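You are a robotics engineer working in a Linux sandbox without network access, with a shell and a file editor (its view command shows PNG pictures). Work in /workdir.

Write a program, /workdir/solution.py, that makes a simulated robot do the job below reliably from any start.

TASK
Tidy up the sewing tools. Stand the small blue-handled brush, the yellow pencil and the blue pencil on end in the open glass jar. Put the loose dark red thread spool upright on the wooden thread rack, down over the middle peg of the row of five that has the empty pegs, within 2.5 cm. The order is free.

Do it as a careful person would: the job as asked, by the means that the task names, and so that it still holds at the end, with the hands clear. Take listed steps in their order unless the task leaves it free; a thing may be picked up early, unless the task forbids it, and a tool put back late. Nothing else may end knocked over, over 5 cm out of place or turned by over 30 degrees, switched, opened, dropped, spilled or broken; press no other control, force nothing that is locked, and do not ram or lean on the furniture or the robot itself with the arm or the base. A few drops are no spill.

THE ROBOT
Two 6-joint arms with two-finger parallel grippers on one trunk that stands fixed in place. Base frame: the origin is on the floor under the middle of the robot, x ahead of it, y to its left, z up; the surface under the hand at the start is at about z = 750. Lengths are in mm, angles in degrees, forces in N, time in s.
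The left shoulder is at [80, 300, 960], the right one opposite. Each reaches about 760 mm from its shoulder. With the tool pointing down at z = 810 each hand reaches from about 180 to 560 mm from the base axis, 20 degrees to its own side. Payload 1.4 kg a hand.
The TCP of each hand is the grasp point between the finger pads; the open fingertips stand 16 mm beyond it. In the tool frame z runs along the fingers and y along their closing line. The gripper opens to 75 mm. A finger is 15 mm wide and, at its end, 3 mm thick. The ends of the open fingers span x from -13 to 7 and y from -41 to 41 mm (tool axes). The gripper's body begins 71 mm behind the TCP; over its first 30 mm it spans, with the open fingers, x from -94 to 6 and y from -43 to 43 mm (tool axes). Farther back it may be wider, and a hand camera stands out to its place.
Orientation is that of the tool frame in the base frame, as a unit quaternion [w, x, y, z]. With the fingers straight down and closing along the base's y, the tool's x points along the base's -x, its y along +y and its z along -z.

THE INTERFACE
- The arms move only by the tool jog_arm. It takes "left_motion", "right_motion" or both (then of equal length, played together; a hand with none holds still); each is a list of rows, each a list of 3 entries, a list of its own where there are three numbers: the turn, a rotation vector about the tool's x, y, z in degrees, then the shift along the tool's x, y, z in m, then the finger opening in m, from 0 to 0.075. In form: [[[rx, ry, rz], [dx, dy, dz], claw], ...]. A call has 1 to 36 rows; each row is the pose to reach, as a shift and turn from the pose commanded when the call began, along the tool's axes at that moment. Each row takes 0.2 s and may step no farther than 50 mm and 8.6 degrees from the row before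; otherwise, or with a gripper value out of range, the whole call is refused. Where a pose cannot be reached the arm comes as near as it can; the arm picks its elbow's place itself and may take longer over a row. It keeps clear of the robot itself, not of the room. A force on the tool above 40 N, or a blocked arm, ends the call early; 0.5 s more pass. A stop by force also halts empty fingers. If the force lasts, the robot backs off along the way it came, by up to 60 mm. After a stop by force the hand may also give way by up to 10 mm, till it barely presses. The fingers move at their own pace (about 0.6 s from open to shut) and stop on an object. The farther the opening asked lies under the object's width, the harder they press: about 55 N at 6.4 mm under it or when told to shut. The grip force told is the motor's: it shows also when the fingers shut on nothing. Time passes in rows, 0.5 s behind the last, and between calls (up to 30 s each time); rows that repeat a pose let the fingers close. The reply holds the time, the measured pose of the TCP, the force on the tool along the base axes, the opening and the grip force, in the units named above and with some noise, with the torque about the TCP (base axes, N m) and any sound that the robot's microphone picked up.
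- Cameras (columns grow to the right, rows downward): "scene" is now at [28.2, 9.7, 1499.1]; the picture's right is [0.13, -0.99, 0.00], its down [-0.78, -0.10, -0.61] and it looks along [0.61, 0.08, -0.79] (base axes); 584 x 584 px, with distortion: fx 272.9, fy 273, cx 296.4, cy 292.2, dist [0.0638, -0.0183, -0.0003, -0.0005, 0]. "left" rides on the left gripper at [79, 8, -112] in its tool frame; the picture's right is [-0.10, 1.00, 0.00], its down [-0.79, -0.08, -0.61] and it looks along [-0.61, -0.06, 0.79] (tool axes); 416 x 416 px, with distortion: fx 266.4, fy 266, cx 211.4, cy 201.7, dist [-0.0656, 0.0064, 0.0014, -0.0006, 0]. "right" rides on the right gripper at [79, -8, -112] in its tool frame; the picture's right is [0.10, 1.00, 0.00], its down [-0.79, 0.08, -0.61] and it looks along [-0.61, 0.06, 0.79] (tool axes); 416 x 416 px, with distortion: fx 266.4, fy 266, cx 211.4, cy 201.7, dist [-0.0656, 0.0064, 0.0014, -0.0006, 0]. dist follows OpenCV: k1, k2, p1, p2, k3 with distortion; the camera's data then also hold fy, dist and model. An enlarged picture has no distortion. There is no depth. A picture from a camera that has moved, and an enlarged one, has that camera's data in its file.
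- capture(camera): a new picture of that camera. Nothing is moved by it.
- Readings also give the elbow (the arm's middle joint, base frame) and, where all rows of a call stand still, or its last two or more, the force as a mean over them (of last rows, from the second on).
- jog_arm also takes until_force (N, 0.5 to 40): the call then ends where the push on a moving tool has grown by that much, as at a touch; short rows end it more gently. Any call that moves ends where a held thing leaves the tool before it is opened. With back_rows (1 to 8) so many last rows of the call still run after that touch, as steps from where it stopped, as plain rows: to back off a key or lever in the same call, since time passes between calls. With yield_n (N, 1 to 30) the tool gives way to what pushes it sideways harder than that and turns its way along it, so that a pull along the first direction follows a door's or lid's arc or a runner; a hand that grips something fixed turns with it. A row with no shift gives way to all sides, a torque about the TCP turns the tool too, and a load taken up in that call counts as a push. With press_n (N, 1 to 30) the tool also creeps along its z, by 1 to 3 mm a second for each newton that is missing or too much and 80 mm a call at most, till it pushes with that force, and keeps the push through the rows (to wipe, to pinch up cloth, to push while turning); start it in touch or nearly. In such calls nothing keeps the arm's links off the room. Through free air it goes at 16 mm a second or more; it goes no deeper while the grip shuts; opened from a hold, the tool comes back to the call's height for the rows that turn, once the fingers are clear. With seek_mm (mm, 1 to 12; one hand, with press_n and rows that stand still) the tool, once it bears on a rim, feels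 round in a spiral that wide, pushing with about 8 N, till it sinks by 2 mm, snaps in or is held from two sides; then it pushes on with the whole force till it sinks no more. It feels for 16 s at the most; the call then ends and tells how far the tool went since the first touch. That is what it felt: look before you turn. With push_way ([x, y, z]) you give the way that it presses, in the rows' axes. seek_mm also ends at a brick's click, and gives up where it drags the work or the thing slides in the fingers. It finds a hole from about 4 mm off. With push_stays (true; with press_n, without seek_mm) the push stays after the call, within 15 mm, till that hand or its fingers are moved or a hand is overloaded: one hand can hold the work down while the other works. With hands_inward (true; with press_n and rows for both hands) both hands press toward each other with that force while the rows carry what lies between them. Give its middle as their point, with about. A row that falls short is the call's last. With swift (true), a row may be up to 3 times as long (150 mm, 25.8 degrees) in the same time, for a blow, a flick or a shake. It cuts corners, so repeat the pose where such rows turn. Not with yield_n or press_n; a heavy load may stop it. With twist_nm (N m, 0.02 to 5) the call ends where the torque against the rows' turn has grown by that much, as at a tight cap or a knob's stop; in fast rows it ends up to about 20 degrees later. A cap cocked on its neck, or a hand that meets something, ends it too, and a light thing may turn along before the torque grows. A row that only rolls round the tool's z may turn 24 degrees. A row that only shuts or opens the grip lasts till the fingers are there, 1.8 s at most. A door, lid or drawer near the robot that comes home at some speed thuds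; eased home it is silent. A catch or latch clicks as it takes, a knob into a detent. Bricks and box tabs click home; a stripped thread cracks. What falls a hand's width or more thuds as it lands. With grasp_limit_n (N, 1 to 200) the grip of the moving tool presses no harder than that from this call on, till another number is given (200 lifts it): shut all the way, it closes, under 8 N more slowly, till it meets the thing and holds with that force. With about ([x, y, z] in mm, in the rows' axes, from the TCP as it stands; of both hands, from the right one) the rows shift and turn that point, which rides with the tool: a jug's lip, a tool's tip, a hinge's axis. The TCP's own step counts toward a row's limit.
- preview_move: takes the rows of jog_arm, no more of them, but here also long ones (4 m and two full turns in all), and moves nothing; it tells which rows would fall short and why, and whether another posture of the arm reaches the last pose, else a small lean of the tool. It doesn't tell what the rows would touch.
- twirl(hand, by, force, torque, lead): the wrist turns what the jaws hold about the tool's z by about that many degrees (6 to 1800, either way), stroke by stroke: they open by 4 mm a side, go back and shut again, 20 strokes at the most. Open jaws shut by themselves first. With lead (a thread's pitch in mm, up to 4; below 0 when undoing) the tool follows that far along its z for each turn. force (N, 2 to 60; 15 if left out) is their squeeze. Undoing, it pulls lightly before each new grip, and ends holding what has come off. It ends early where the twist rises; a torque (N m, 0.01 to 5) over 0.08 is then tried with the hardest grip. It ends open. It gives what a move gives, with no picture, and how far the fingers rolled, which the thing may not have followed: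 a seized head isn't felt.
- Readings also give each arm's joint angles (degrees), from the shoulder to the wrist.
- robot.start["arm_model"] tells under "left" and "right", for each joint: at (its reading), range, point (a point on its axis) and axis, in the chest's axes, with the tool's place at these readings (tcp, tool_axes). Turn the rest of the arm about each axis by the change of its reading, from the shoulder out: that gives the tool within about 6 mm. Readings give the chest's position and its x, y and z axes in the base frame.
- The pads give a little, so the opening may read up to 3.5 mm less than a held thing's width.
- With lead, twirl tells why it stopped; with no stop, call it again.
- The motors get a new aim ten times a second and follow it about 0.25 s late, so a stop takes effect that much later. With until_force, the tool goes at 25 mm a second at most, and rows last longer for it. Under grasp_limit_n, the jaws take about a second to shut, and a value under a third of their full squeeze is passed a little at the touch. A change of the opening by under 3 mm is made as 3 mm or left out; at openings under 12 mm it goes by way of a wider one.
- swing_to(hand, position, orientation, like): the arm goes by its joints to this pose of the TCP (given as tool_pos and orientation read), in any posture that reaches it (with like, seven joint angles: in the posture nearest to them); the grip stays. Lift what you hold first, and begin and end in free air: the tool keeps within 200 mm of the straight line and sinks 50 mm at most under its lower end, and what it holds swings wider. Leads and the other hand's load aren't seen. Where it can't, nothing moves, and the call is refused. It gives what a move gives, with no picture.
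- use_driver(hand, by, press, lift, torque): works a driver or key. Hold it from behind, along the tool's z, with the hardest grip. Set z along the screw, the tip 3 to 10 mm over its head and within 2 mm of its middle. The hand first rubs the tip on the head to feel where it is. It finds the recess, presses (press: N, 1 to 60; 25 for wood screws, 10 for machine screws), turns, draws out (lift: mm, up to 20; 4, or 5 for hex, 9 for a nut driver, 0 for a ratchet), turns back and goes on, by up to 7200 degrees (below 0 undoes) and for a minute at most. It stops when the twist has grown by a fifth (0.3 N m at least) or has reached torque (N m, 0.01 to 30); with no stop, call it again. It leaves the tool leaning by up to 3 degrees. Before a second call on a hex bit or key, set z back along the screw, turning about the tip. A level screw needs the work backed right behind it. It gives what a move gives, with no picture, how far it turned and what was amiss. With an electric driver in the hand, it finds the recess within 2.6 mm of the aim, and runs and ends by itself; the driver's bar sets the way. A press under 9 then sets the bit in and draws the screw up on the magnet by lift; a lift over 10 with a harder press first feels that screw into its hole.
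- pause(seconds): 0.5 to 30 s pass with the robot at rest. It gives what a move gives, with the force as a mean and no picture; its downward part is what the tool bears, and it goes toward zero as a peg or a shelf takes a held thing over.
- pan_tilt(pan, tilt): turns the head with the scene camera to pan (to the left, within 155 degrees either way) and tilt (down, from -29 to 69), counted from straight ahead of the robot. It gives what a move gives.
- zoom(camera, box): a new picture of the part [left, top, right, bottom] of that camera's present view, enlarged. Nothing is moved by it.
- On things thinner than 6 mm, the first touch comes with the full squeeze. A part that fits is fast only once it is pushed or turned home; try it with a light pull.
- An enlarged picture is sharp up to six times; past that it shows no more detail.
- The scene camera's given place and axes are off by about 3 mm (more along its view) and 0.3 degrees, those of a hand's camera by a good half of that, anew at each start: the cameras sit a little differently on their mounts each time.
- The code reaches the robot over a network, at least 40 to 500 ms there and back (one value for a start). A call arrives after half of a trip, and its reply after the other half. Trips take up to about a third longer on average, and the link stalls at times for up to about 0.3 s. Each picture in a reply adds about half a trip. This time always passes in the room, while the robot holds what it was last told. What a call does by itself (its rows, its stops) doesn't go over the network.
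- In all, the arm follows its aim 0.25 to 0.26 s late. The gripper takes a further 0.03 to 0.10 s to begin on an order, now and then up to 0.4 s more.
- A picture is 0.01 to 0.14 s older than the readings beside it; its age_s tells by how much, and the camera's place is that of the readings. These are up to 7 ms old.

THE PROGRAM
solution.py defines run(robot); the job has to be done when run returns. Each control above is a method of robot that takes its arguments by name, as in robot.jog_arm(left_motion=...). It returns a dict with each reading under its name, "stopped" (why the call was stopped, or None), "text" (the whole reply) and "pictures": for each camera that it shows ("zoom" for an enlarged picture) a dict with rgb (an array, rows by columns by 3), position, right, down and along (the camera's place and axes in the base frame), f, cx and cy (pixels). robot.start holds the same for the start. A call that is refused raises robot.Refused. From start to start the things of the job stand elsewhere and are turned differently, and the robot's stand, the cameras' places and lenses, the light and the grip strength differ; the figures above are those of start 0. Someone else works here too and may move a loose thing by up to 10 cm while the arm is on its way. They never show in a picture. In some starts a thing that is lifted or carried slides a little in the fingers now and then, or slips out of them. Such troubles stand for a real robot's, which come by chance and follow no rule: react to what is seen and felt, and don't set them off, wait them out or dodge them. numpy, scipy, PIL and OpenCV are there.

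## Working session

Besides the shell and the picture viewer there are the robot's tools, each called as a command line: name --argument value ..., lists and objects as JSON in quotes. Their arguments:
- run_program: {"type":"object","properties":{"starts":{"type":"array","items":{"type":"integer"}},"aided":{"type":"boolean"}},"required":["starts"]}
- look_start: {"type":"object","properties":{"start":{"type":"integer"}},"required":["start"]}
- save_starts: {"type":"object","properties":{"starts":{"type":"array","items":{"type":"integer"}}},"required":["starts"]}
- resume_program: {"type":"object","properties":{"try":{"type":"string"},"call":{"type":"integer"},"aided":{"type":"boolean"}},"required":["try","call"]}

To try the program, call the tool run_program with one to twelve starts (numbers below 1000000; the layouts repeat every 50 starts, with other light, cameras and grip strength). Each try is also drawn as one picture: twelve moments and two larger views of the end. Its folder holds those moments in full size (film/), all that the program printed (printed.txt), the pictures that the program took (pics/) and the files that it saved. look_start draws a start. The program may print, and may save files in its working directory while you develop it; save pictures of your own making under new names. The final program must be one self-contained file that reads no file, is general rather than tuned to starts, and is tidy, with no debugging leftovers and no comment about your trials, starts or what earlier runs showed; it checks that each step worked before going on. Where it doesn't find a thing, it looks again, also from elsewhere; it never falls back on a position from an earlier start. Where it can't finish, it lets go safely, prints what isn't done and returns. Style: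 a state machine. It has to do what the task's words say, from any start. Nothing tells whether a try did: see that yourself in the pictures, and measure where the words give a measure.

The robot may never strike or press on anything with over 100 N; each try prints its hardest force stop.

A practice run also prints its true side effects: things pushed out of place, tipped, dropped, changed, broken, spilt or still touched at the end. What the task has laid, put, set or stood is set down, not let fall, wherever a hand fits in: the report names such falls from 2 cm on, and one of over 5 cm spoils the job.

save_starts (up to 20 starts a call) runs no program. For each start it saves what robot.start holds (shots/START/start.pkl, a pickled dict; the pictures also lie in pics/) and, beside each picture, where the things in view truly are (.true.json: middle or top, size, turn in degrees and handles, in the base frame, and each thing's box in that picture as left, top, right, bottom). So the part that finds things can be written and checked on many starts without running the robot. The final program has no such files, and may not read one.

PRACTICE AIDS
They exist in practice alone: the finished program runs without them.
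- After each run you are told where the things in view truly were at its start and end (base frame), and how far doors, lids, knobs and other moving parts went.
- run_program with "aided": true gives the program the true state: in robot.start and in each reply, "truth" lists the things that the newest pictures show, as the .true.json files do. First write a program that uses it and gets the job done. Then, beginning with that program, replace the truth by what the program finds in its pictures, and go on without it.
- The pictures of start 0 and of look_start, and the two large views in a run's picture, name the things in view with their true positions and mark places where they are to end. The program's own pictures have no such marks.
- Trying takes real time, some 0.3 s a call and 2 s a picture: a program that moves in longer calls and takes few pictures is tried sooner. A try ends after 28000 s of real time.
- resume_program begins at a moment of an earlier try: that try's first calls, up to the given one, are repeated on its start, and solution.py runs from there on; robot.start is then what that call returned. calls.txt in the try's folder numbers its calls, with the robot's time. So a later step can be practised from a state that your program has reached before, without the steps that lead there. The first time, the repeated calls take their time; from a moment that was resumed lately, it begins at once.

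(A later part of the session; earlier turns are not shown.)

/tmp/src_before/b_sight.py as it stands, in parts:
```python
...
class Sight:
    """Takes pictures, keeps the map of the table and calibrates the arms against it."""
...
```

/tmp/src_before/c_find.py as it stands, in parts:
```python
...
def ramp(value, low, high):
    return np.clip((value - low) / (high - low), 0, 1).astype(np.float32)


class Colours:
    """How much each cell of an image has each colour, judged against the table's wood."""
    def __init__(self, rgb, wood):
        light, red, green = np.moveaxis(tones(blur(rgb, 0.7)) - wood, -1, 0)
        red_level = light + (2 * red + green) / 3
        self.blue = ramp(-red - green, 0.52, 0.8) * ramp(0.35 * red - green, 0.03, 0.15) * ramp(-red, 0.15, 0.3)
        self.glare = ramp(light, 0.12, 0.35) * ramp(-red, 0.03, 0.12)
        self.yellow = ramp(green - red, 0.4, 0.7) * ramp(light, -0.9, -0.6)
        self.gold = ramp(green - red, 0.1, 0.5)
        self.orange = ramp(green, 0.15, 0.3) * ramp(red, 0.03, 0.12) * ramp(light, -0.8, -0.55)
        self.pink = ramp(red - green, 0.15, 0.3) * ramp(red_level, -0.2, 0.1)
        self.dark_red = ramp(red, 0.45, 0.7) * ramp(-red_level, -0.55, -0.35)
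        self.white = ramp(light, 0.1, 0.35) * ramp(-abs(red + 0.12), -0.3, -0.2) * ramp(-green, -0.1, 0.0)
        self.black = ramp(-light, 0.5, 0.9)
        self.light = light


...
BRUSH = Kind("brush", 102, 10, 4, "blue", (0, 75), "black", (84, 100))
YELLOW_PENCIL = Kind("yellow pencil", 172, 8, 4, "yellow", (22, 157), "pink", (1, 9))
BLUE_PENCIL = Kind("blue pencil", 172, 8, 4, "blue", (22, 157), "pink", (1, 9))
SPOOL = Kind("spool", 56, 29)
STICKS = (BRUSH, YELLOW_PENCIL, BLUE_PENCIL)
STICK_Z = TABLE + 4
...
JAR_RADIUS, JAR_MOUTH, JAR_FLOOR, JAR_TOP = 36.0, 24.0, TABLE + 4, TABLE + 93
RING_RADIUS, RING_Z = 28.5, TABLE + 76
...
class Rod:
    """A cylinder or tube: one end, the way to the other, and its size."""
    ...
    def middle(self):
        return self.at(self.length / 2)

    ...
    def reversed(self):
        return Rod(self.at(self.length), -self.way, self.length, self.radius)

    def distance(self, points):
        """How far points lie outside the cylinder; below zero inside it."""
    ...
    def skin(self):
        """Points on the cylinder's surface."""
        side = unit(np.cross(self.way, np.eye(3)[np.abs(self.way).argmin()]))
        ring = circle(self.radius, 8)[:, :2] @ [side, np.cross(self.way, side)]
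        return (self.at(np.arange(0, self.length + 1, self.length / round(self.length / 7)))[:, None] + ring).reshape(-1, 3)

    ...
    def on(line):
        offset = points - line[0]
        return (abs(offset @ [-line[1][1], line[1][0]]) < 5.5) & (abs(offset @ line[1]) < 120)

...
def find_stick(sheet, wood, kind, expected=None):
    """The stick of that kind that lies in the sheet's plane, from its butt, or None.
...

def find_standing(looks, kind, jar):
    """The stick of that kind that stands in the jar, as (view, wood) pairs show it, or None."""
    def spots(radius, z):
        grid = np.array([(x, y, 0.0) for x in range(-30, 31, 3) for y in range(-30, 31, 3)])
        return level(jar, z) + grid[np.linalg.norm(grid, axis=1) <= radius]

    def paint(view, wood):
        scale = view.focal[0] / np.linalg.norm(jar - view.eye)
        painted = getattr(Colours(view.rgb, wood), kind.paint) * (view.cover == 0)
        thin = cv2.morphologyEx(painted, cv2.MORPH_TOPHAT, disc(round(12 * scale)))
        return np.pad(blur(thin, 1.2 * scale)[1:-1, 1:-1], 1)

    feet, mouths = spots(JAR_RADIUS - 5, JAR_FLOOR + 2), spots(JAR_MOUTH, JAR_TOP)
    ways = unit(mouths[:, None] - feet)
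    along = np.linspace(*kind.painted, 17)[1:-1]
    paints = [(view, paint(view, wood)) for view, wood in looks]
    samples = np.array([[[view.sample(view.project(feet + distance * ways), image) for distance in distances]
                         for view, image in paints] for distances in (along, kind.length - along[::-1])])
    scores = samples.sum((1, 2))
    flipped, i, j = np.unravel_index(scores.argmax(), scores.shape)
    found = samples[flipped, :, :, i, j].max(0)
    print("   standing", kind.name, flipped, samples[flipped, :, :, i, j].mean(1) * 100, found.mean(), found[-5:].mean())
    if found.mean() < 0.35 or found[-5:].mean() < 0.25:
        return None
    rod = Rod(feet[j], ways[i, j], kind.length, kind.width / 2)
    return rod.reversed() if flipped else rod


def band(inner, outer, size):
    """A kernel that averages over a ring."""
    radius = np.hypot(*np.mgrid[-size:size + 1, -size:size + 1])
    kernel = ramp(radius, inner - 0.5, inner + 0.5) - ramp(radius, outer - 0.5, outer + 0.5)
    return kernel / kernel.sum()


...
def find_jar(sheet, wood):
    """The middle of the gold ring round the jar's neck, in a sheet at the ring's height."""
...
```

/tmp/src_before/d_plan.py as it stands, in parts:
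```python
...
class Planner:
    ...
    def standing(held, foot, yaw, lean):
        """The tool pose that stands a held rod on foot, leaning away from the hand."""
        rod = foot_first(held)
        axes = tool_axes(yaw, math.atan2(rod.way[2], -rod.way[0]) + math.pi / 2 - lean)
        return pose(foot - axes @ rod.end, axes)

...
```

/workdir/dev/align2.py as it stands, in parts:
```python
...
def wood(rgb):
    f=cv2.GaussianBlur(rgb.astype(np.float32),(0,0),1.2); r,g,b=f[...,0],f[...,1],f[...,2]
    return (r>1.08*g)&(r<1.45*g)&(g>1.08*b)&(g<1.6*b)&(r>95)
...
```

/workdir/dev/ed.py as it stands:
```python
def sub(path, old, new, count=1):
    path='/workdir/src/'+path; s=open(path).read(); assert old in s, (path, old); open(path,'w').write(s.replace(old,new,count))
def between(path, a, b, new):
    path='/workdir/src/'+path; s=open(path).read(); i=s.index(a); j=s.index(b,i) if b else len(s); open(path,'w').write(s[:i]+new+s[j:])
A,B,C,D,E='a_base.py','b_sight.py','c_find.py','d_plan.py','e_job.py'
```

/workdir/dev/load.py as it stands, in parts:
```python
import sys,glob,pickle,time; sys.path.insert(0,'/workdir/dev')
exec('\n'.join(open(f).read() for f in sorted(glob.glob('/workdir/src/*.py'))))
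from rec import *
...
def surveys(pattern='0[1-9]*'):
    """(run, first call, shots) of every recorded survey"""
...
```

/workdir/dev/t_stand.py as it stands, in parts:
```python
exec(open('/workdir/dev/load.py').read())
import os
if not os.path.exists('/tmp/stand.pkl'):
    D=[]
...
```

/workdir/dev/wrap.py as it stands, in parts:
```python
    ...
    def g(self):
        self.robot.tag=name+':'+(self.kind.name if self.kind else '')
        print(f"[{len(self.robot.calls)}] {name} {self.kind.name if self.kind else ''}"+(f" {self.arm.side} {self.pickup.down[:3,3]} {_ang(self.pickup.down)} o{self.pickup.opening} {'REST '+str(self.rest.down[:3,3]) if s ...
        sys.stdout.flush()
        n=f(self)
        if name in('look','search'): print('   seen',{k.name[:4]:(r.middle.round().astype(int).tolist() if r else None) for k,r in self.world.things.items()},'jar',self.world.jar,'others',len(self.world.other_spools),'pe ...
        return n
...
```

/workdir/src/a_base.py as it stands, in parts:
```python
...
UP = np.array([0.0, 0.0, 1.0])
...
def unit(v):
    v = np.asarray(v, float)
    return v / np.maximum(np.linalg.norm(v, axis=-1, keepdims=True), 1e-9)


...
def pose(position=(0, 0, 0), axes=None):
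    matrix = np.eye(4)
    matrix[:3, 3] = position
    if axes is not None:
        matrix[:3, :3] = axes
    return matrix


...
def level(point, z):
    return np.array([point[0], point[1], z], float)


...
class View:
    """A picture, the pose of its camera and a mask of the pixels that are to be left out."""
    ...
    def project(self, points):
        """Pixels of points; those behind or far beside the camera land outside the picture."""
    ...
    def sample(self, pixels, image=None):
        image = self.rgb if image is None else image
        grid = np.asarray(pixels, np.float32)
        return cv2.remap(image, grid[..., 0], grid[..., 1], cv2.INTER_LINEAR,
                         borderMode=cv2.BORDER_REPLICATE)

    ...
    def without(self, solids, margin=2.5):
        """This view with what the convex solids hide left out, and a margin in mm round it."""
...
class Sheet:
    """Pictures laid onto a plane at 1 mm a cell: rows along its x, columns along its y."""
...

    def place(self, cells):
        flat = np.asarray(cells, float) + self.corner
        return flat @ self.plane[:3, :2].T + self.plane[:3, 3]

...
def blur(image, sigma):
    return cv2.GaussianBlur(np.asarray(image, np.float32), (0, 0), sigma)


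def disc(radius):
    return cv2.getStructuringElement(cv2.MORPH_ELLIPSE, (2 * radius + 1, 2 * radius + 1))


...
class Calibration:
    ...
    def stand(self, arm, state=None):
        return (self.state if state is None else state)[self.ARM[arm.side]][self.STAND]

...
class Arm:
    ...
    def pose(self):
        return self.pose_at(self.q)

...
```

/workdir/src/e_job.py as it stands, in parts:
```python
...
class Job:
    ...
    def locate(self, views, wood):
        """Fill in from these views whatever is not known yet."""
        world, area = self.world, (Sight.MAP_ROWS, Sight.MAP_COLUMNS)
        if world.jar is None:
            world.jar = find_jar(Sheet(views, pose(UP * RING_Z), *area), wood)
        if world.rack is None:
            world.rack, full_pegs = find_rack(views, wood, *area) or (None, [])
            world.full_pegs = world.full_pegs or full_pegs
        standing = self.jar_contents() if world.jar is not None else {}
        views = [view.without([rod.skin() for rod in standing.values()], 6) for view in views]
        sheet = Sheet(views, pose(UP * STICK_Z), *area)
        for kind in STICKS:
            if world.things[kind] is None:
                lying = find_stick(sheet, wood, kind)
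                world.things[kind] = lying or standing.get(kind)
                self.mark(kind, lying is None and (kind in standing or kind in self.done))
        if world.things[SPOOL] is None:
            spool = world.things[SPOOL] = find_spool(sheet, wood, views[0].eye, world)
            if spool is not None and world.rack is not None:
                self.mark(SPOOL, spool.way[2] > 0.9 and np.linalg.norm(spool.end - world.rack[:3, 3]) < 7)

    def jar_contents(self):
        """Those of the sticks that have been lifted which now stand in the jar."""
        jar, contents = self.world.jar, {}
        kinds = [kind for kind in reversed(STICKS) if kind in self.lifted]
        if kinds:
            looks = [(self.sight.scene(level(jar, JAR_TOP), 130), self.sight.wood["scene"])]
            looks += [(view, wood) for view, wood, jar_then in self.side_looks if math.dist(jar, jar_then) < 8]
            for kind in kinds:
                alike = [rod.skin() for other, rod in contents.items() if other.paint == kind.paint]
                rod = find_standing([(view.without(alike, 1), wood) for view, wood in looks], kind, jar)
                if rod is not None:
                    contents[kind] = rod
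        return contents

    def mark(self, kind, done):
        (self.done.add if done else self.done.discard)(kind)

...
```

View /workdir/m.png

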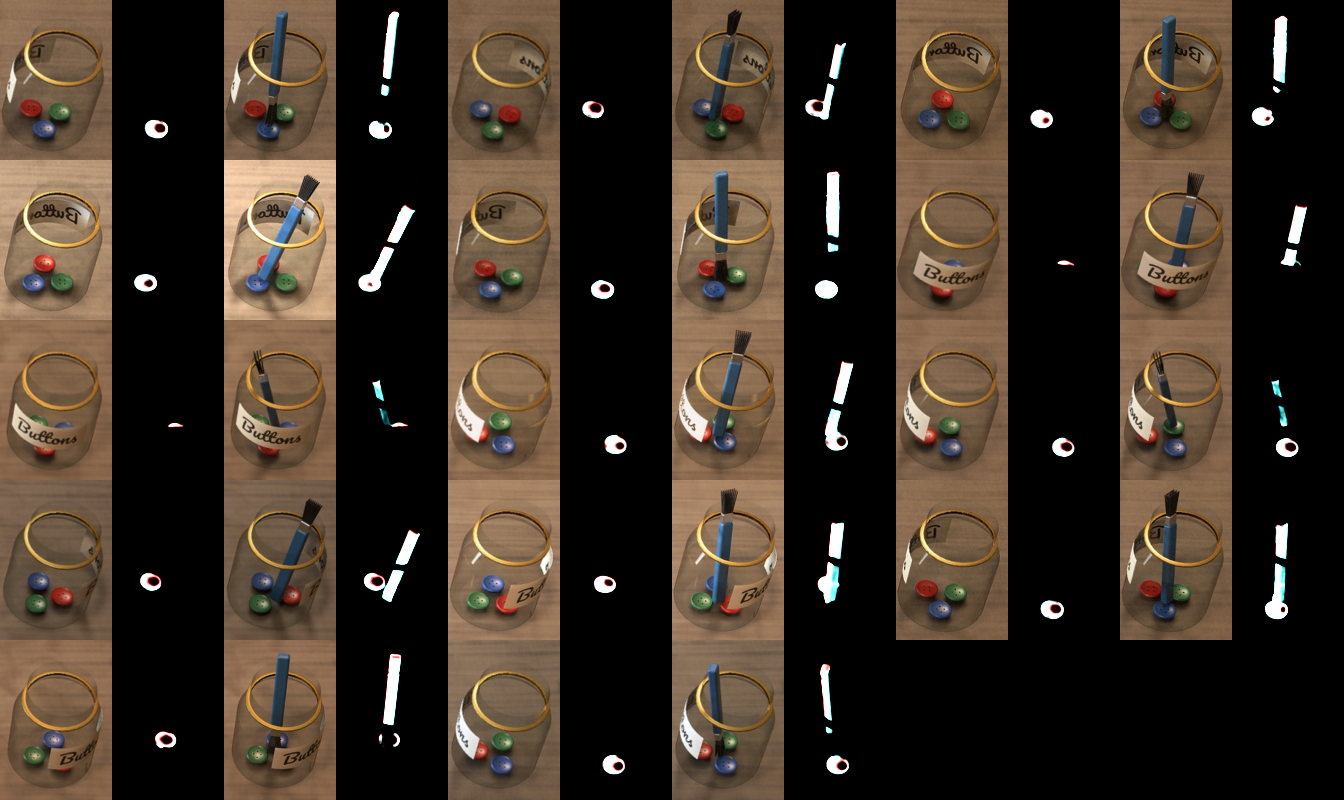

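```bash
cd /workdir; python3 - <<'EOF'
exec(open('dev/ed.py').read())
between(C,"        self.blue = ","        self.glare",'''        self.blue = (np.maximum(ramp(-red - green, 0.52, 0.8), ramp(-red - green, 0.4, 0.62) * ramp(-light, 0.15, 0.45))
                     * ramp(0.35 * red - green, 0.0, 0.12) * ramp(-red, 0.15, 0.28))
''')
between(E,"        views = [view.without([rod.skin() for rod in standing","        if world.things[SPOOL] is None:",'''        views = [view.without([rod.skin() for rod in standing.values()], 6) for view in views]
        sheet = Sheet(views, pose(UP * STICK_Z), *area)
        for kind in reversed(STICKS):
            if world.things[kind] is None:
                alike = world.things[BLUE_PENCIL] if kind is BRUSH else None
                lying = find_stick(sheet.without(alike), wood, kind)
                world.things[kind] = lying or standing.get(kind)
                self.mark(kind, lying is None and (kind in standing or kind in self.done))
''')
sub(A,'''    def place(self, cells):''','''    def without(self, rod):
        """This sheet with the cells left out that a rod, if one is given, lies on."""
        sheet = copy.copy(self)
        if rod is not None:
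            sheet.seen = self.seen & (rod.distance(self.points) > 1.5)
        return sheet

    def place(self, cells):''')
EOF
cat > dev/t_stand2.py <<'E'
exec(open('/workdir/dev/load.py').read().replace("open(f).read()","open(f).read().replace('    print(\"   standing\"','    LOG.append((round(float(found.mean()),2),round(float(found[-5:].mean()),2))) #')").replace("import sys,","LOG=[]; import sys,"))
for run,i,inside,jar,L in pickle.load(open('/tmp/stand.pkl','rb')):
    looks=[(View(p,P),w) for p,P,w in L]; contents={}; out=[]
    for kind in reversed(STICKS):
        alike=[r.skin() for o,r in contents.items() if o.paint==kind.paint]
        r=find_standing([(v.without(alike,1),w) for v,w in looks],kind,jar)
        if r: contents[kind]=r
        t=kind.name in inside; out.append(f"{'+' if t else '-'}{LOG[-1]}{'' if t==(r is not None) else ' WRONG'}".ljust(22))
    print(run,i,*out)
E
cat > dev/t_stick.py <<'E'
exec(open('/workdir/dev/load.py').read())
rc=(Sight.MAP_ROWS,Sight.MAP_COLUMNS)
for run,i,G in surveys(sys.argv[1]):
    V=[g.view for g in G[:8]]; w=G[0].wood['scene']; jar=find_jar(Sheet(V,pose(UP*RING_Z),*rc),w)
    if jar is None: continue
    V=[v.without([Rod(jar,UP,175,38).skin()]) for v in V]; sh=Sheet(V,pose(UP*STICK_Z),*rc)
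    b=find_stick(sh,w,BLUE_PENCIL); R=[find_stick(sh.without(b),w,BRUSH),find_stick(sh,w,YELLOW_PENCIL),b]
    line=' '.join(str(r and (r.middle[:2]/20).round().astype(int)*20) for r in R)
    if globals().get('last')!=(run,line): print(run,i,line,flush=True)
    last=(run,line)
E
python3 dev/t_stand2.py > /tmp/p1 & python3 dev/t_stick.py '013*[0127]' > /tmp/p2; wait; cat /tmp/p1 /tmp/p2
```

```text
012_start1 61 -(0.06, 0.0)           -(0.16, 0.0)           -(0.28, 0.0)          
012_start1 80 -(0.99, 1.0) WRONG     -(0.13, 0.0)           +(0.57, 0.95)         
012_start1 108 -(0.6, 0.0)            +(0.99, 1.0)           +(1.0, 1.0)           
012_start16 69 -(0.13, 0.0)           -(0.04, 0.0)           -(0.31, 0.0)          
012_start16 88 -(0.88, 0.9) WRONG     -(0.04, 0.0)           +(0.55, 0.0) WRONG    
012_start16 157 -(0.42, 0.0)           +(0.98, 0.98)          +(0.85, 0.58)         
012_start16 185 +(0.87, 0.82)          +(0.85, 0.79)          +(0.77, 0.36)         
012_start3 66 -(0.1, 0.0)            -(0.14, 0.0)           -(0.34, 0.0)          
012_start3 85 -(0.71, 0.17)          -(0.14, 0.02)          +(1.0, 1.0)           
012_start3 134 -(0.99, 0.98) WRONG    +(0.93, 0.98)          +(0.51, 0.34)         
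012_start3 162 +(0.99, 0.99)          +(0.91, 0.99)          +(0.96, 1.0)          
013_start0 69 -(0.07, 0.0)           -(0.11, 0.0)           -(0.3, 0.0)           
013_start0 88 -(0.97, 0.91) WRONG    -(0.13, 0.0)           +(0.67, 0.03) WRONG   
013_start0 137 -(0.82, 0.95) WRONG    +(0.99, 0.97)          +(0.8, 0.44)          
013_start0 193 +(0.97, 0.99)          +(0.93, 0.82)          +(0.31, 0.1) WRONG    
013_start10 47 -(0.05, 0.0)           -(0.12, 0.0)           -(0.27, 0.0)          
013_start10 66 -(0.99, 0.98) WRONG    -(0.11, 0.0)           +(0.36, 0.34)         
013_start10 94 -(0.71, 0.17)          +(0.98, 1.0)           +(0.99, 1.0)          
013_start10 143 +(0.98, 0.98)          +(0.44, 0.54)          +(0.97, 1.0)          
013_start11 47 -(0.08, 0.0)           -(0.01, 0.02)          -(0.17, 0.0)          
013_start11 66 -(0.96, 0.97) WRONG    -(0.01, 0.0)           +(0.45, 0.0) WRONG    
013_start11 126 -(0.95, 0.89) WRONG    +(0.95, 0.98)          +(0.55, 0.21) WRONG   
013_start11 154 +(0.86, 0.92)          +(0.66, 0.89)          +(0.86, 0.99)         
013_start12 47 -(0.07, 0.0)           -(0.07, 0.03)          -(0.16, 0.0)          
013_start12 67 -(0.58, 0.02)          -(0.1, 0.01)           +(0.88, 0.85)         
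013_start12 95 -(0.23, 0.0)           +(0.97, 0.99)          +(0.44, 0.52)         
013_start12 249 +(0.6, 0.66)           +(0.91, 0.94)          +(0.16, 0.13) WRONG   
013_start13 49 -(0.12, 0.0)           -(0.22, 0.0)           -(0.36, 0.0)          
013_start13 68 -(1.0, 0.99) WRONG     -(0.1, 0.0)            +(0.69, 0.09) WRONG   
013_start13 142 -(0.98, 1.0) WRONG     +(0.8, 0.88)           +(0.77, 0.34)         
013_start13 170 +(0.93, 0.96)          +(0.68, 0.8)           +(0.95, 0.93)         
013_start2 59 -(0.07, 0.0)           -(0.16, 0.0)           -(0.3, 0.0)           
013_start2 78 -(0.28, 0.0)           -(0.1, 0.0)            +(0.69, 0.82)         
013_start2 125 -(0.23, 0.0)           +(0.99, 0.98)          +(0.41, 0.03) WRONG   
013_start2 154 +(0.98, 0.99)          +(0.79, 0.95)          +(0.57, 0.13) WRONG   
013_start4 48 -(0.18, 0.0)           -(0.07, 0.01)          -(0.41, 0.0)          
013_start4 67 -(0.98, 1.0) WRONG     -(0.07, 0.01)          +(0.72, 0.29)         
013_start4 130 -(0.94, 0.95) WRONG    +(0.95, 0.89)          +(0.4, 0.0) WRONG     
013_start4 158 +(0.97, 0.98)          +(0.99, 1.0)           +(0.98, 0.95)         
013_start5 70 -(0.19, 0.0)           -(0.06, 0.0)           -(0.4, 0.0)           
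013_start5 89 -(0.84, 0.9) WRONG     -(0.06, 0.0)           +(0.81, 0.44)         
013_start5 117 -(0.85, 0.97) WRONG    +(0.95, 0.94)          +(0.73, 0.32)         
013_start5 145 +(0.94, 1.0)           +(0.76, 0.96)          +(0.96, 0.89)         
013_start51 47 -(0.05, 0.0)           -(0.15, 0.0)           -(0.27, 0.0)          
013_start51 66 -(0.86, 0.87) WRONG    -(0.13, 0.0)           +(0.64, 0.52)         
013_start51 94 -(0.81, 0.77) WRONG    +(0.99, 1.0)           +(0.65, 0.36)         
013_start51 138 +(0.98, 1.0)           +(0.99, 1.0)           +(0.97, 1.0)          
013_start6 70 -(0.21, 0.0)           -(0.11, 0.0)           -(0.48, 0.0)          
013_start6 89 -(1.0, 1.0) WRONG      -(0.11, 0.0)           +(0.75, 0.98)         
013_start6 117 -(0.75, 0.99) WRONG    +(0.96, 0.99)          +(0.56, 0.41)         
013_start6 146 +(0.92, 0.98)          +(0.97, 0.97)          +(0.79, 0.98)         
013_start8 49 -(0.13, 0.0)           -(0.23, 0.01)          -(0.36, 0.0)          
013_start8 69 -(0.97, 0.95) WRONG    -(0.14, 0.0)           +(0.37, 0.21) WRONG   
013_start8 131 -(0.98, 0.99) WRONG    +(0.97, 0.99)          +(0.45, 0.3)          
013_start8 159 +(0.94, 0.92)          +(0.58, 0.38)          +(0.87, 0.98)         
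013_start0 32 [380  20] [ 560 -160] [460   0]
013_start0 52 [400 -40] [ 560 -160] [460   0]
013_start0 80 None [ 560 -160] [460   0]
013_start0 102 None [ 440 -160] [460   0]
013_start0 129 None None [460   0]
013_start0 151 None None [440   0]
013_start0 185 None None None
013_start10 32 [ 380 -160] [ 540 -300] [480 -20]
013_start10 58 None [ 540 -300] [480 -20]
013_start10 86 None None [480 -20]
013_start10 107 None None [420 -20]
013_start10 135 None None None
013_start11 32 [ 320 -160] [ 540 -360] [ 460 -200]
013_start11 58 None [ 540 -360] [ 460 -200]
013_start11 91 None [ 420 -380] [ 460 -200]
013_start11 118 None None [ 460 -200]
013_start11 146 None None None
013_start12 32 [ 360 -120] [ 480 -280] [460   0]
013_start12 59 None [ 480 -280] [460   0]
013_start12 87 None None [460   0]
013_start12 164 None None [420   0]
013_start12 212 None None [400  60]
013_start12 241 None None None
013_start2 32 [ 300 -100] [ 500 -360] [420  20]
013_start2 70 None [ 500 -360] [420  20]
013_start2 117 None None [420  20]
013_start2 146 None None None
013_start51 32 [360 -60] [ 540 -300] [ 540 -100]
013_start51 58 None [ 540 -300] [ 540 -100]
013_start51 86 None None [ 540 -100]
013_start51 101 None None [ 480 -120]
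013_start51 130 None None None
013_start7 32 [320 -60] [ 440 -280] [400 -20]
013_start7 58 None [ 440 -280] [400 -20]
013_start7 154 None [ 440 -280] [400 -40]
```

```bash
cd /workdir; python3 - <<'EOF'
exec(open('dev/ed.py').read())
between(C,"def find_standing","def band(",'''def find_standing(looks, kind, jar):
    """The stick of that kind that stands in the jar, as (view, wood) pairs show it, or None."""
    def spots(radius, z):
        grid = np.array([(x, y, 0.0) for x in range(-30, 31, 3) for y in range(-30, 31, 3)])
        return level(jar, z) + grid[np.linalg.norm(grid, axis=1) <= radius]

    def evidence(view, wood):
        """For each foot, way and distance along it: paint counts for, plain wood against."""
        scale = view.focal[0] / np.linalg.norm(jar - view.eye)
        colours = Colours(view.rgb, wood)
        painted = getattr(colours, kind.paint)
        thin = blur(cv2.morphologyEx(painted, cv2.MORPH_TOPHAT, disc(round(12 * scale))), 1.2 * scale)
        image = np.pad(((thin - colours.bare) * (view.cover == 0))[1:-1, 1:-1], 1)
        return [view.sample(view.project(feet + distance * ways), image) for distance in distances.ravel()]

    feet, mouths = spots(JAR_RADIUS - 5, JAR_FLOOR + 2), spots(JAR_MOUTH, JAR_TOP)
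    ways = unit(mouths[:, None] - feet)
    butt_down = np.linspace(*kind.painted, 17)[1:-1]
    distances = np.array([butt_down, kind.length - butt_down[::-1]])
    samples = np.array([evidence(*look) for look in looks]).reshape(len(looks), 2, -1, *ways.shape[:2])
    scores = samples.sum((0, 2))
    flipped, i, j = np.unravel_index(scores.argmax(), scores.shape)
    found = samples[:, flipped, :, i, j]
    print("   standing", kind.name, found.max(0).mean(), found[:, -5:].mean(1))
    upper = found[:, -5:].mean(1)
    if found.max(0).mean() < 0.35 or upper.max() < 0.3 or upper.min() < -0.3:
        return None
    rod = Rod(feet[j], ways[i, j], kind.length, kind.width / 2)
    return rod.reversed() if flipped else rod


''')
sub(C,"        self.light = light\n","        self.bare = ramp(-np.hypot(red, green), -0.16, -0.08) * ramp(-abs(light), -0.7, -0.5)\n        self.light = light\n")
EOF
sed -i 's/round(float(found.mean()),2),round(float(found\[-5:\].mean()),2)/round(float(found.max(0).mean()),2),*[round(float(x),1) for x in found[:,-5:].mean(1)]/; s/ljust(22)/ljust(26)/' dev/t_stand2.py; python3 dev/t_stand2.py
```

```text
012_start1 61 -(-0.49, -0.8)             -(-0.49, -0.8)             -(-0.04, -0.6)            
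012_start1 80 -(0.96, 1.0, 0.0) WRONG    -(0.0, 0.0, 0.0)           +(0.56, 0.0, 0.9)         
012_start1 108 -(0.6, 0.0, 0.0)           +(0.99, 1.0, 1.0)          +(1.0, 1.0, 1.0)          
012_start16 69 -(-0.43, -0.4)             -(-0.43, -0.4)             -(-0.12, -0.6)            
012_start16 88 -(0.88, 0.9, 0.0) WRONG    -(0.0, -0.0, 0.0)          +(0.57, 0.0, 0.0) WRONG   
012_start16 157 -(0.17, 0.0, 0.0)          +(0.98, 0.8, 1.0)          +(0.64, 0.3, 0.5)         
012_start16 185 +(0.87, 0.8, 0.7)          +(0.85, 0.8, 0.5)          +(0.78, 0.4, 0.0)         
012_start3 66 -(-0.33, -0.4)             -(-0.36, -0.6)             -(0.27, -0.2)             
012_start3 85 -(1.0, 1.0, 0.0) WRONG     -(0.0, 0.0, 0.0)           +(0.62, 0.0, 1.0)         
012_start3 134 -(0.65, -0.0, 0.0)         +(0.93, 0.9, 1.0)          +(0.99, 1.0, 1.0)         
012_start3 162 +(0.99, 0.9, 0.9)          +(0.89, 1.0, 0.0)          +(0.96, 0.9, 1.0)         
013_start0 69 -(-0.39, -0.2)             -(-0.39, -0.2)             -(0.09, -0.6)             
013_start0 88 -(0.97, 0.9, -0.0) WRONG   -(0.0, 0.0, 0.0)           +(0.67, 0.0, -0.1) WRONG  
013_start0 137 -(0.82, 0.9, 0.0) WRONG    +(0.99, 1.0, 0.8)          +(0.59, 0.0, 0.0) WRONG   
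013_start0 193 +(0.97, 1.0, 0.2)          +(0.93, 0.8, -0.2)         +(0.34, 0.3, 0.0) WRONG   
013_start10 47 -(-0.47, -0.6)             -(-0.47, -0.6)             -(-0.06, -0.8)            
013_start10 66 -(0.98, 1.0, 0.0) WRONG    -(0.0, 0.0, 0.0)           +(0.59, 0.8, 0.0)         
013_start10 94 -(0.77, 0.3, 0.0) WRONG    +(0.98, 1.0, 0.7)          +(0.27, -0.0, 0.0) WRONG  
013_start10 143 +(0.98, 1.0, 1.0)          +(0.43, 0.5, -0.0)         +(0.99, 1.0, 0.9)         
013_start11 47 -(-0.6, -0.8)              -(-0.64, -0.8)             -(-0.33, -0.6)            
013_start11 66 -(0.96, 1.0, 0.0) WRONG    -(0.01, 0.0, 0.0)          +(0.52, 0.1, 0.0) WRONG   
013_start11 126 -(0.95, 0.9, 0.0) WRONG    +(0.95, 1.0, 0.9)          +(0.67, 0.1, 0.5)         
013_start11 154 +(0.86, 0.9, 0.7)          +(0.66, 0.7, 0.9)          +(0.86, 1.0, 0.5)         
013_start12 47 -(-0.6, -0.8)              -(-0.55, -0.8)             -(-0.23, -0.6)            
013_start12 67 -(0.43, -0.1, -0.2)        -(0.01, -0.1, 0.0)         +(0.88, 0.8, 0.4)         
013_start12 95 -(0.24, -0.1, -0.0)        +(0.97, 0.9, 1.0)          +(0.43, 0.5, 0.2)         
013_start12 249 +(0.59, 0.7, 0.7)          +(0.91, 0.9, 0.7)          +(0.16, 0.1, 0.0) WRONG   
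013_start13 49 -(-0.42, -0.8)             -(-0.36, -0.8)             -(0.28, -0.2)             
013_start13 68 -(1.0, 1.0, -0.0) WRONG    -(0.0, 0.0, 0.0)           +(0.71, 0.1, 0.0) WRONG   
013_start13 142 -(0.99, 1.0, 0.0) WRONG    +(0.8, 0.9, 0.0)           +(0.71, 0.2, -0.1) WRONG  
013_start13 170 +(0.93, 1.0, 0.9)          +(0.68, 0.8, 0.6)          +(0.96, 0.9, 0.3)         
013_start2 59 -(-0.53, -0.8)             -(-0.47, -0.8)             -(0.1, -0.5)              
013_start2 78 -(0.3, -0.2, 0.0)          -(0.0, -0.0, 0.0)          +(0.69, 0.8, 0.6)         
013_start2 125 -(0.23, 0.0, 0.0)          +(0.98, 1.0, 0.7)          +(0.41, 0.5, 0.5)         
013_start2 154 +(0.96, 1.0, 0.0)          +(0.79, 0.9, 0.7)          +(0.61, 0.6, 0.0)         
013_start4 48 -(-0.44, -0.8)             -(-0.53, -0.8)             -(0.11, -0.4)             
013_start4 67 -(0.98, 1.0, -0.1) WRONG   -(0.01, 0.0, 0.0)          +(0.65, 0.0, 0.0) WRONG   
013_start4 130 -(0.94, 0.9, 0.0) WRONG    +(0.95, 0.9, 0.8)          +(0.36, 0.2, 0.0) WRONG   
013_start4 158 +(0.97, 1.0, 0.9)          +(0.99, 1.0, 0.7)          +(0.95, 0.9, 0.4)         
013_start5 70 -(-0.44, -0.8)             -(-0.54, -0.8)             -(0.09, -0.4)             
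013_start5 89 -(0.8, 0.9, 0.0) WRONG     -(0.0, -0.2, 0.0)          +(0.78, 0.8, 0.5)         
013_start5 117 -(0.84, 0.8, 0.0) WRONG    +(0.95, 0.7, 0.9)          +(0.75, 0.2, 0.5)         
013_start5 145 +(0.88, 1.0, 1.0)          +(0.74, 1.0, 0.9)          +(0.96, 0.9, 0.6)         
013_start51 47 -(-0.48, -0.8)             -(-0.48, -0.8)             -(-0.04, -0.6)            
013_start51 66 -(0.86, 0.9, 0.0) WRONG    -(0.0, 0.0, 0.0)           +(0.66, 0.0, 0.6)         
013_start51 94 -(0.81, 0.8, 0.0) WRONG    +(0.99, 1.0, 0.2)          +(0.74, 0.6, -0.0)        
013_start51 138 +(0.98, 1.0, 0.9)          +(0.99, 1.0, 0.4)          +(0.97, 1.0, -0.0)        
013_start6 70 -(-0.38, -0.8)             -(-0.43, -0.8)             -(0.23, -0.7)             
013_start6 89 -(1.0, 1.0, 0.4) WRONG     -(0.01, 0.0, 0.0)          +(0.84, 1.0, 0.0)         
013_start6 117 -(0.72, 1.0, 0.0) WRONG    +(0.95, 1.0, 0.3)          +(0.3, 0.0, 0.5) WRONG    
013_start6 146 +(0.92, 1.0, 0.4)          +(0.97, 1.0, 0.0)          +(0.79, 0.9, 0.6)         
013_start8 49 -(-0.41, -0.8)             -(-0.36, -0.8)             -(0.29, -0.2)             
013_start8 69 -(0.97, 0.9, 0.0) WRONG    -(0.04, 0.0, -0.0)         +(0.34, 0.1, -0.2) WRONG  
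013_start8 131 -(0.94, 0.9, 0.0) WRONG    +(0.97, 1.0, 1.0)          +(0.47, 0.0, 0.1) WRONG   
013_start8 159 +(0.94, 0.9, 0.6)          +(0.62, 0.5, 0.0)          +(0.92, 1.0, 0.9)         
```

```bash
cd /workdir; python3 - <<'EOF'
exec(open('dev/ed.py').read())
between(C,"def find_standing","def band(",'''def find_standing(looks, kind, jar):
    """The stick of that kind that stands in the jar, as (view, wood) pairs show it, or None."""
    def spots(radius, z):
        grid = np.array([(x, y, 0.0) for x in range(-30, 31, 3) for y in range(-30, 31, 3)])
        return level(jar, z) + grid[np.linalg.norm(grid, axis=1) <= radius]

    def paint(view, wood):
        """How much paint the view shows for each distance along the stick, mouth and foot."""
        scale = view.focal[0] / np.linalg.norm(jar - view.eye)
        painted = getattr(Colours(view.rgb, wood), kind.paint) * (view.cover == 0)
        thin = blur(cv2.morphologyEx(painted, cv2.MORPH_TOPHAT, disc(round(12 * scale))), 1.2 * scale)
        thin = np.pad(thin[1:-1, 1:-1], 1)
        return [view.sample(view.project(feet + distance * ways), thin) for distance in distances.ravel()]

    feet, mouths = spots(JAR_RADIUS - 5, JAR_FLOOR + 2), spots(JAR_MOUTH, JAR_TOP)
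    ways = unit(mouths[:, None] - feet)
    butt_down = np.linspace(*kind.painted, 17)[1:-1]
    distances = np.array([butt_down, kind.length - butt_down[::-1]])
    samples = np.array([paint(*look) for look in looks]).reshape(len(looks), 2, -1, *ways.shape[:2])
    scores = samples.sum((0, 2))
    flipped, i, j = np.unravel_index(scores.argmax(), scores.shape)
    found = samples[:, flipped, :, i, j].max(0)
    print("   standing", kind.name, found.mean(), found[-5:].mean())
    if found.mean() < 0.3 or found[-5:].mean() < 0.3:
        return None
    rod = Rod(feet[j], ways[i, j], kind.length, kind.width / 2)
    return rod.reversed() if flipped else rod


''')
between(C,"        self.bare = ","        self.light = light","")
EOF
sed -i 's/round(float(found.max(0).mean()),2),\*\[round(float(x),1) for x in found\[:,-5:\].mean(1)\]/round(float(found.mean()),2),round(float(found[-5:].mean()),2)/; s/reversed(STICKS)/STICKS/; s/v.without(alike,1)/v.without(alike,2.5)/' dev/t_stand2.py; python3 dev/t_stand2.py | cut -c1-100 | awk '/WRONG/ || $7 ~ /^\+/ || ($3 ~ /^\+/ && $7 ~ /\(0\.[2-9]/)'
```

```text
012_start16 185 +(0.96, 0.93)              +(0.85, 0.79)              +(0.51, 1.0)              
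012_start3 162 +(0.99, 0.97)              +(0.91, 0.99)              +(0.95, 0.93)             
013_start0 193 +(0.99, 0.99)              +(0.93, 0.82)              +(0.3, 0.91)              
013_start10 143 +(1.0, 0.99)               +(0.44, 0.54)              +(0.58, 0.97)             
013_start11 66 +(1.0, 1.0)                -(0.01, 0.0)               -(0.2, 0.22)              
013_start11 154 +(0.95, 0.96)              +(0.66, 0.89)              +(0.91, 0.85)             
013_start12 249 +(0.57, 0.92)              +(0.91, 0.94)              +(0.26, 0.77) WRONG       
013_start13 68 +(1.0, 1.0)                -(0.1, 0.0)                -(0.41, 0.15)             
013_start13 170 +(0.97, 0.99)              +(0.68, 0.8)               +(0.91, 0.87)             
013_start2 125 +(0.41, 0.03) WRONG        +(0.99, 0.98)              -(0.23, 0.0)              
013_start2 154 +(0.97, 0.98)              +(0.79, 0.95)              +(0.32, 0.0) WRONG        
013_start4 158 +(0.98, 0.96)              +(0.99, 1.0)               +(0.88, 0.89)             
013_start5 145 +(0.96, 0.89)              +(0.76, 0.96)              +(0.88, 0.99)             
013_start51 138 +(0.95, 0.99)              +(0.99, 1.0)               +(0.74, 0.7)              
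013_start6 146 +(0.98, 0.99)              +(0.97, 0.97)              +(0.66, 0.92)             
013_start8 159 +(0.99, 0.99)              +(0.58, 0.38)              +(0.87, 0.83)             
```

```bash
cd /workdir; python3 - <<'EOF'
exec(open('dev/ed.py').read())
sub(C,"if found.mean() < 0.3 or found[-5:].mean() < 0.3:","if found.mean() < 0.25 or found[-5:].mean() < 0.3:")
sub(E,"kinds = [kind for kind in reversed(STICKS) if kind in self.lifted]","kinds = [kind for kind in STICKS if kind in self.lifted]")
sub(E,"view.without(alike, 1)","view.without(alike)")
EOF
grep -h "   show" runs/013*/out.txt | grep -v "start7" | cut -c1-130 | grep -c None; for s in 0 51 2 4 5 6 8 10 11 12 13; do grep -h "   show" runs/013_start$s/out.txt | sed "s/^/$s/" | cut -c1-130; done; grep -h "   aim" -c runs/013*/out.txt | tr '\n' ' '; grep -h "   down" runs/013_start{0,51,2,4,5,6,8,10,11,13}/out.txt | tr -d '[]' | awk '{printf "(%s %s %s h%s) ",$2,$3,$4,$5}'; grep -h "   insert" runs/013_start11/out.txt | tail -4
```

```text
4
0   show 8.8 Rod([84.3  4.  59. ] [-87.8   0.  -47.8]) Rod([84.5  0.  53.3] [-90.    0.  -43.5])
0   show 5.6 Rod([122.    5.5  54. ] [-94.7   0.  -32.1]) Rod([123.1   0.   45.4] [-96.5  -0.  -26.2])
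0   show 5.6 Rod([-44.8   4.4   0.3] [96.5  0.  26.3]) Rod([-42.8   0.    0.4] [96.6  0.  25.9])
0   show 5.6 Rod([-44.9   5.1   0.7] [96.6 -0.  25.7]) Rod([-44.8   4.4   0.3] [96.5  0.  26.3])
51   show 8.8 Rod([90.7  5.  41.9] [-95.2   0.  -30.7]) Rod([90.3  0.  35.9] [-96.6   0.  -25.7])
51   show 5.9 Rod([107.6   5.   42.5] [-96.4  -0.  -26.8]) Rod([110.7  -0.   42.1] [-96.5  -0.  -26.3])
51   show 5.2 Rod([125.5   5.9   0.7] [-99.6   0.    9.2]) Rod([127.   -0.    0.5] [-99.6  -0.    8.7])
2   show 8.9 Rod([-7.   7.3 10.8] [95.4 -0.  30.1]) Rod([-10.2   0.    9.2] [96.4 -0.  26.6])
2   show 5.3 Rod([129.6   3.   -0.9] [-99.5  -0.    9.9]) Rod([126.2   0.    0.8] [-99.6   0.    8.5])
2   show 5.9 Rod([-58.8   5.9  17.4] [99.6  0.  -8.6]) Rod([-57.9   0.   16.5] [99.6 -0.  -8.5])
4   show 9.0 Rod([92.   3.  41.7] [-95.3  -0.  -30.4]) Rod([90.   0.  36.1] [-96.6  -0.  -26. ])
4   show 5.5 Rod([125.4   6.2  47.2] [-96.4  -0.  -26.5]) Rod([123.4  -0.   45.6] [-96.5   0.  -26.3])
4   show 6.2 Rod([124.1   7.3  47.2] [-96.4  -0.  -26.5]) Rod([122.6  -0.   44.9] [-96.6   0.  -25.9])
5   show 8.9 Rod([86.8  5.8 40.5] [-95.2  -0.  -30.5]) Rod([87.7 -0.  35.9] [-96.5  -0.  -26.4])
5   show 5.9 Rod([124.2   2.8  46.3] [-96.4  -0.  -26.4]) Rod([123.1  -0.   45. ] [-96.6  -0.  -26. ])
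5   show 5.6 Rod([122.8   5.9  46.9] [-96.3  -0.  -26.8]) Rod([123.3  -0.   45.3] [-96.5   0.  -26.1])
6   show 8.9 Rod([-8.1  7.7  9.9] [89.8  0.  44. ]) Rod([-6.7  0.   9.2] [89.6 -0.  44.4])
6   show 5.9 Rod([117.5   2.7   2.6] [-99.7   0.    8. ]) Rod([113.5   0.    1.9] [-99.6   0.    8.5])
6   show 5.5 Rod([-41.7   8.3  18. ] [99.6  0.  -9.1]) Rod([-39.3   0.   15.1] [99.6  0.  -9.1])
8   show 8.8 Rod([-11.1   8.3  10.6] [96.3  0.  27. ]) Rod([-8.8 -0.   9.5] [96.5  0.  26.2])
8   show 6.1 Rod([126.7   6.1  47.2] [-96.5  -0.  -26.2]) Rod([123.8  -0.   45.2] [-96.6  -0.  -25.9])
8   show 6.1 Rod([-46.5   7.6   0.2] [96.4  0.  26.7]) Rod([-40.7   0.    0.8] [96.5 -0.  26.4])
10   show 9.0 Rod([-12.7   8.3   9.7] [96.7 -0.  25.5]) Rod([-10.8   0.    9. ] [96.4 -0.  26.6])
10   show 6.0 Rod([-43.1   5.4   0.9] [96.4 -0.  26.5]) Rod([-42.5  -0.    0.2] [96.4  0.  26.8])
10   show 5.5 Rod([115.4   5.9  71. ] [-89.4  -0.  -44.7]) Rod([116.   0.  68.] [-90.2  -0.  -43.2])
11   show 9.0 Rod([90.5  4.  37.8] [-96.3  -0.  -26.9]) Rod([88.   0.  36.2] [-96.4  -0.  -26.6])
11   show 5.5 Rod([125.7   0.9  45.4] [-96.7  -0.  -25.7]) Rod([122.9   0.   44.6] [-96.6  -0.  -25.7])
11   show 6.2 Rod([122.4   4.9  45.7] [-96.5   0.  -26.1]) Rod([124.4   0.   45. ] [-96.6  -0.  -25.7])
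12   show 9.0 Rod([85.8  3.7 48.5] [-92.2   0.  -38.6]) Rod([89.1  0.  37. ] [-96.3   0.  -27. ])
12   show 5.4 Rod([115.6   6.9  45.5] [-96.2  -0.  -27.2]) Rod([122.7  -0.   45.7] [-96.4  -0.  -26.6])
12   show 5.4 Rod([-44.9   8.6  -5.6] [91.7 -0.  39.9]) Rod([-42.    0.    0.7] [96.6  0.  25.8])
13   show 9.0 Rod([86.2  6.7 38.5] [-95.9   0.  -28.5]) Rod([90.6 -0.  35.9] [-96.7  -0.  -25.7])
13   show 6.0 Rod([123.9   6.8  47.2] [-96.4  -0.  -26.6]) Rod([121.9  -0.   45.2] [-96.5   0.  -26.3])
13   show 6.0 Rod([-45.6   8.5   1.7] [96.5  0.  26.1]) Rod([-43.3  -0.    0.3] [96.6  0.  25.9])
2 2 4 3 3 6 5 6 4 4 5 3 (1.3 -1. -0.9 h0.9) (0.4 -3.4 -3.1 h3.0) (-0.7 0.8 -1. h1.2) (0.9 -1.4 -1.7 h1.9) (-0.3 1.2 -1.5 h1.5) (0.9 -1.9 -2. h2.2) (1.4 1.2 0.7 h-1.2) (0.1 -0.5 -1.8 h1.8) (0.7 0.2 -1.6 h1.8) (0.5 1. -0.9 h0.9) (1.8 0.7 0.4 h-1.2) (1.8 -0.3 -1. h1.4) (0.2 0.1 -0.6 h0.6) (1.2 -1.5 -0.6 h0.5) (1. 0.1 -1.4 h1.4) (2.1 0.3 1.1 h-1.9) (-0.1 -3.1 -0.5 h0.4) (-1. 0.1 -0.4 h0.4) (0.4 1.7 -1.1 h1.2) (1.3 0.1 -1. h1.3) (1.3 1.2 0.1 h-0.6) (1.4 -0. 0.4 h-0.4) (2.1 0.7 -0.1 h0.6) (0.5 0.5 0.1 h0.1) (0.5 1.3 -0.9 h1.0) (1.4 -0.2 0.4 h-0.9) (0.4 0.3 -1.7 h1.7) (-0.1 -4.6 -3.9 h3.5) (0.8 -0.9 -2.2 h2.2) (-5. -3.5 -5.6 h6.0) (2.4 0.9 -0.5 h-0.6) (0.4 3.7 -1.3 h1.3) (0.5 -0.6 -0.4 h0.2) (-0.1 1.3 -0.4 h0.4) (-1.5 -1.2 -1.8 h1.4) (1.5 0.7 0.8 h-1.3) (3. -0.2 -3.1 h3.8) (0.9 0.4 -3.6 h3.7) (0.5 -1.9 -3.5 h3.5) (1.4 -2.6 -4.8 h5.0) (1.2 -0.4 0.7 h-1.2) (2.1 -3. -1.5 h2.0) (3.2 0.6 -1.5 h1.5) (1.4 -0.7 -2. h2.3) (-0.1 -1.6 -2.2 h2.1) (1.8 0.5 0.9 h-1.5) (-0.1 2.6 -2.3 h2.2) (0.9 -0.5 -1.9 h1.9) (2.1 1.4 -1.7 h2.2) (1.5 0.4 -2.5 h2.9) (1.5 -0.8 0.8 h-1.4)    insert [-0.6  0.1 -2.3] [0.5, 0.6, 1.3]
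   insert [-0.5  0.3 -2.2] [-0.2, 0.6, 2.0]
   insert [-1.  -0.6 -2.2] [-0.1, 0.6, 2.1]
   insert [ 0.4 -0.1  1.6] [0.8, 1.0, 3.0]
```

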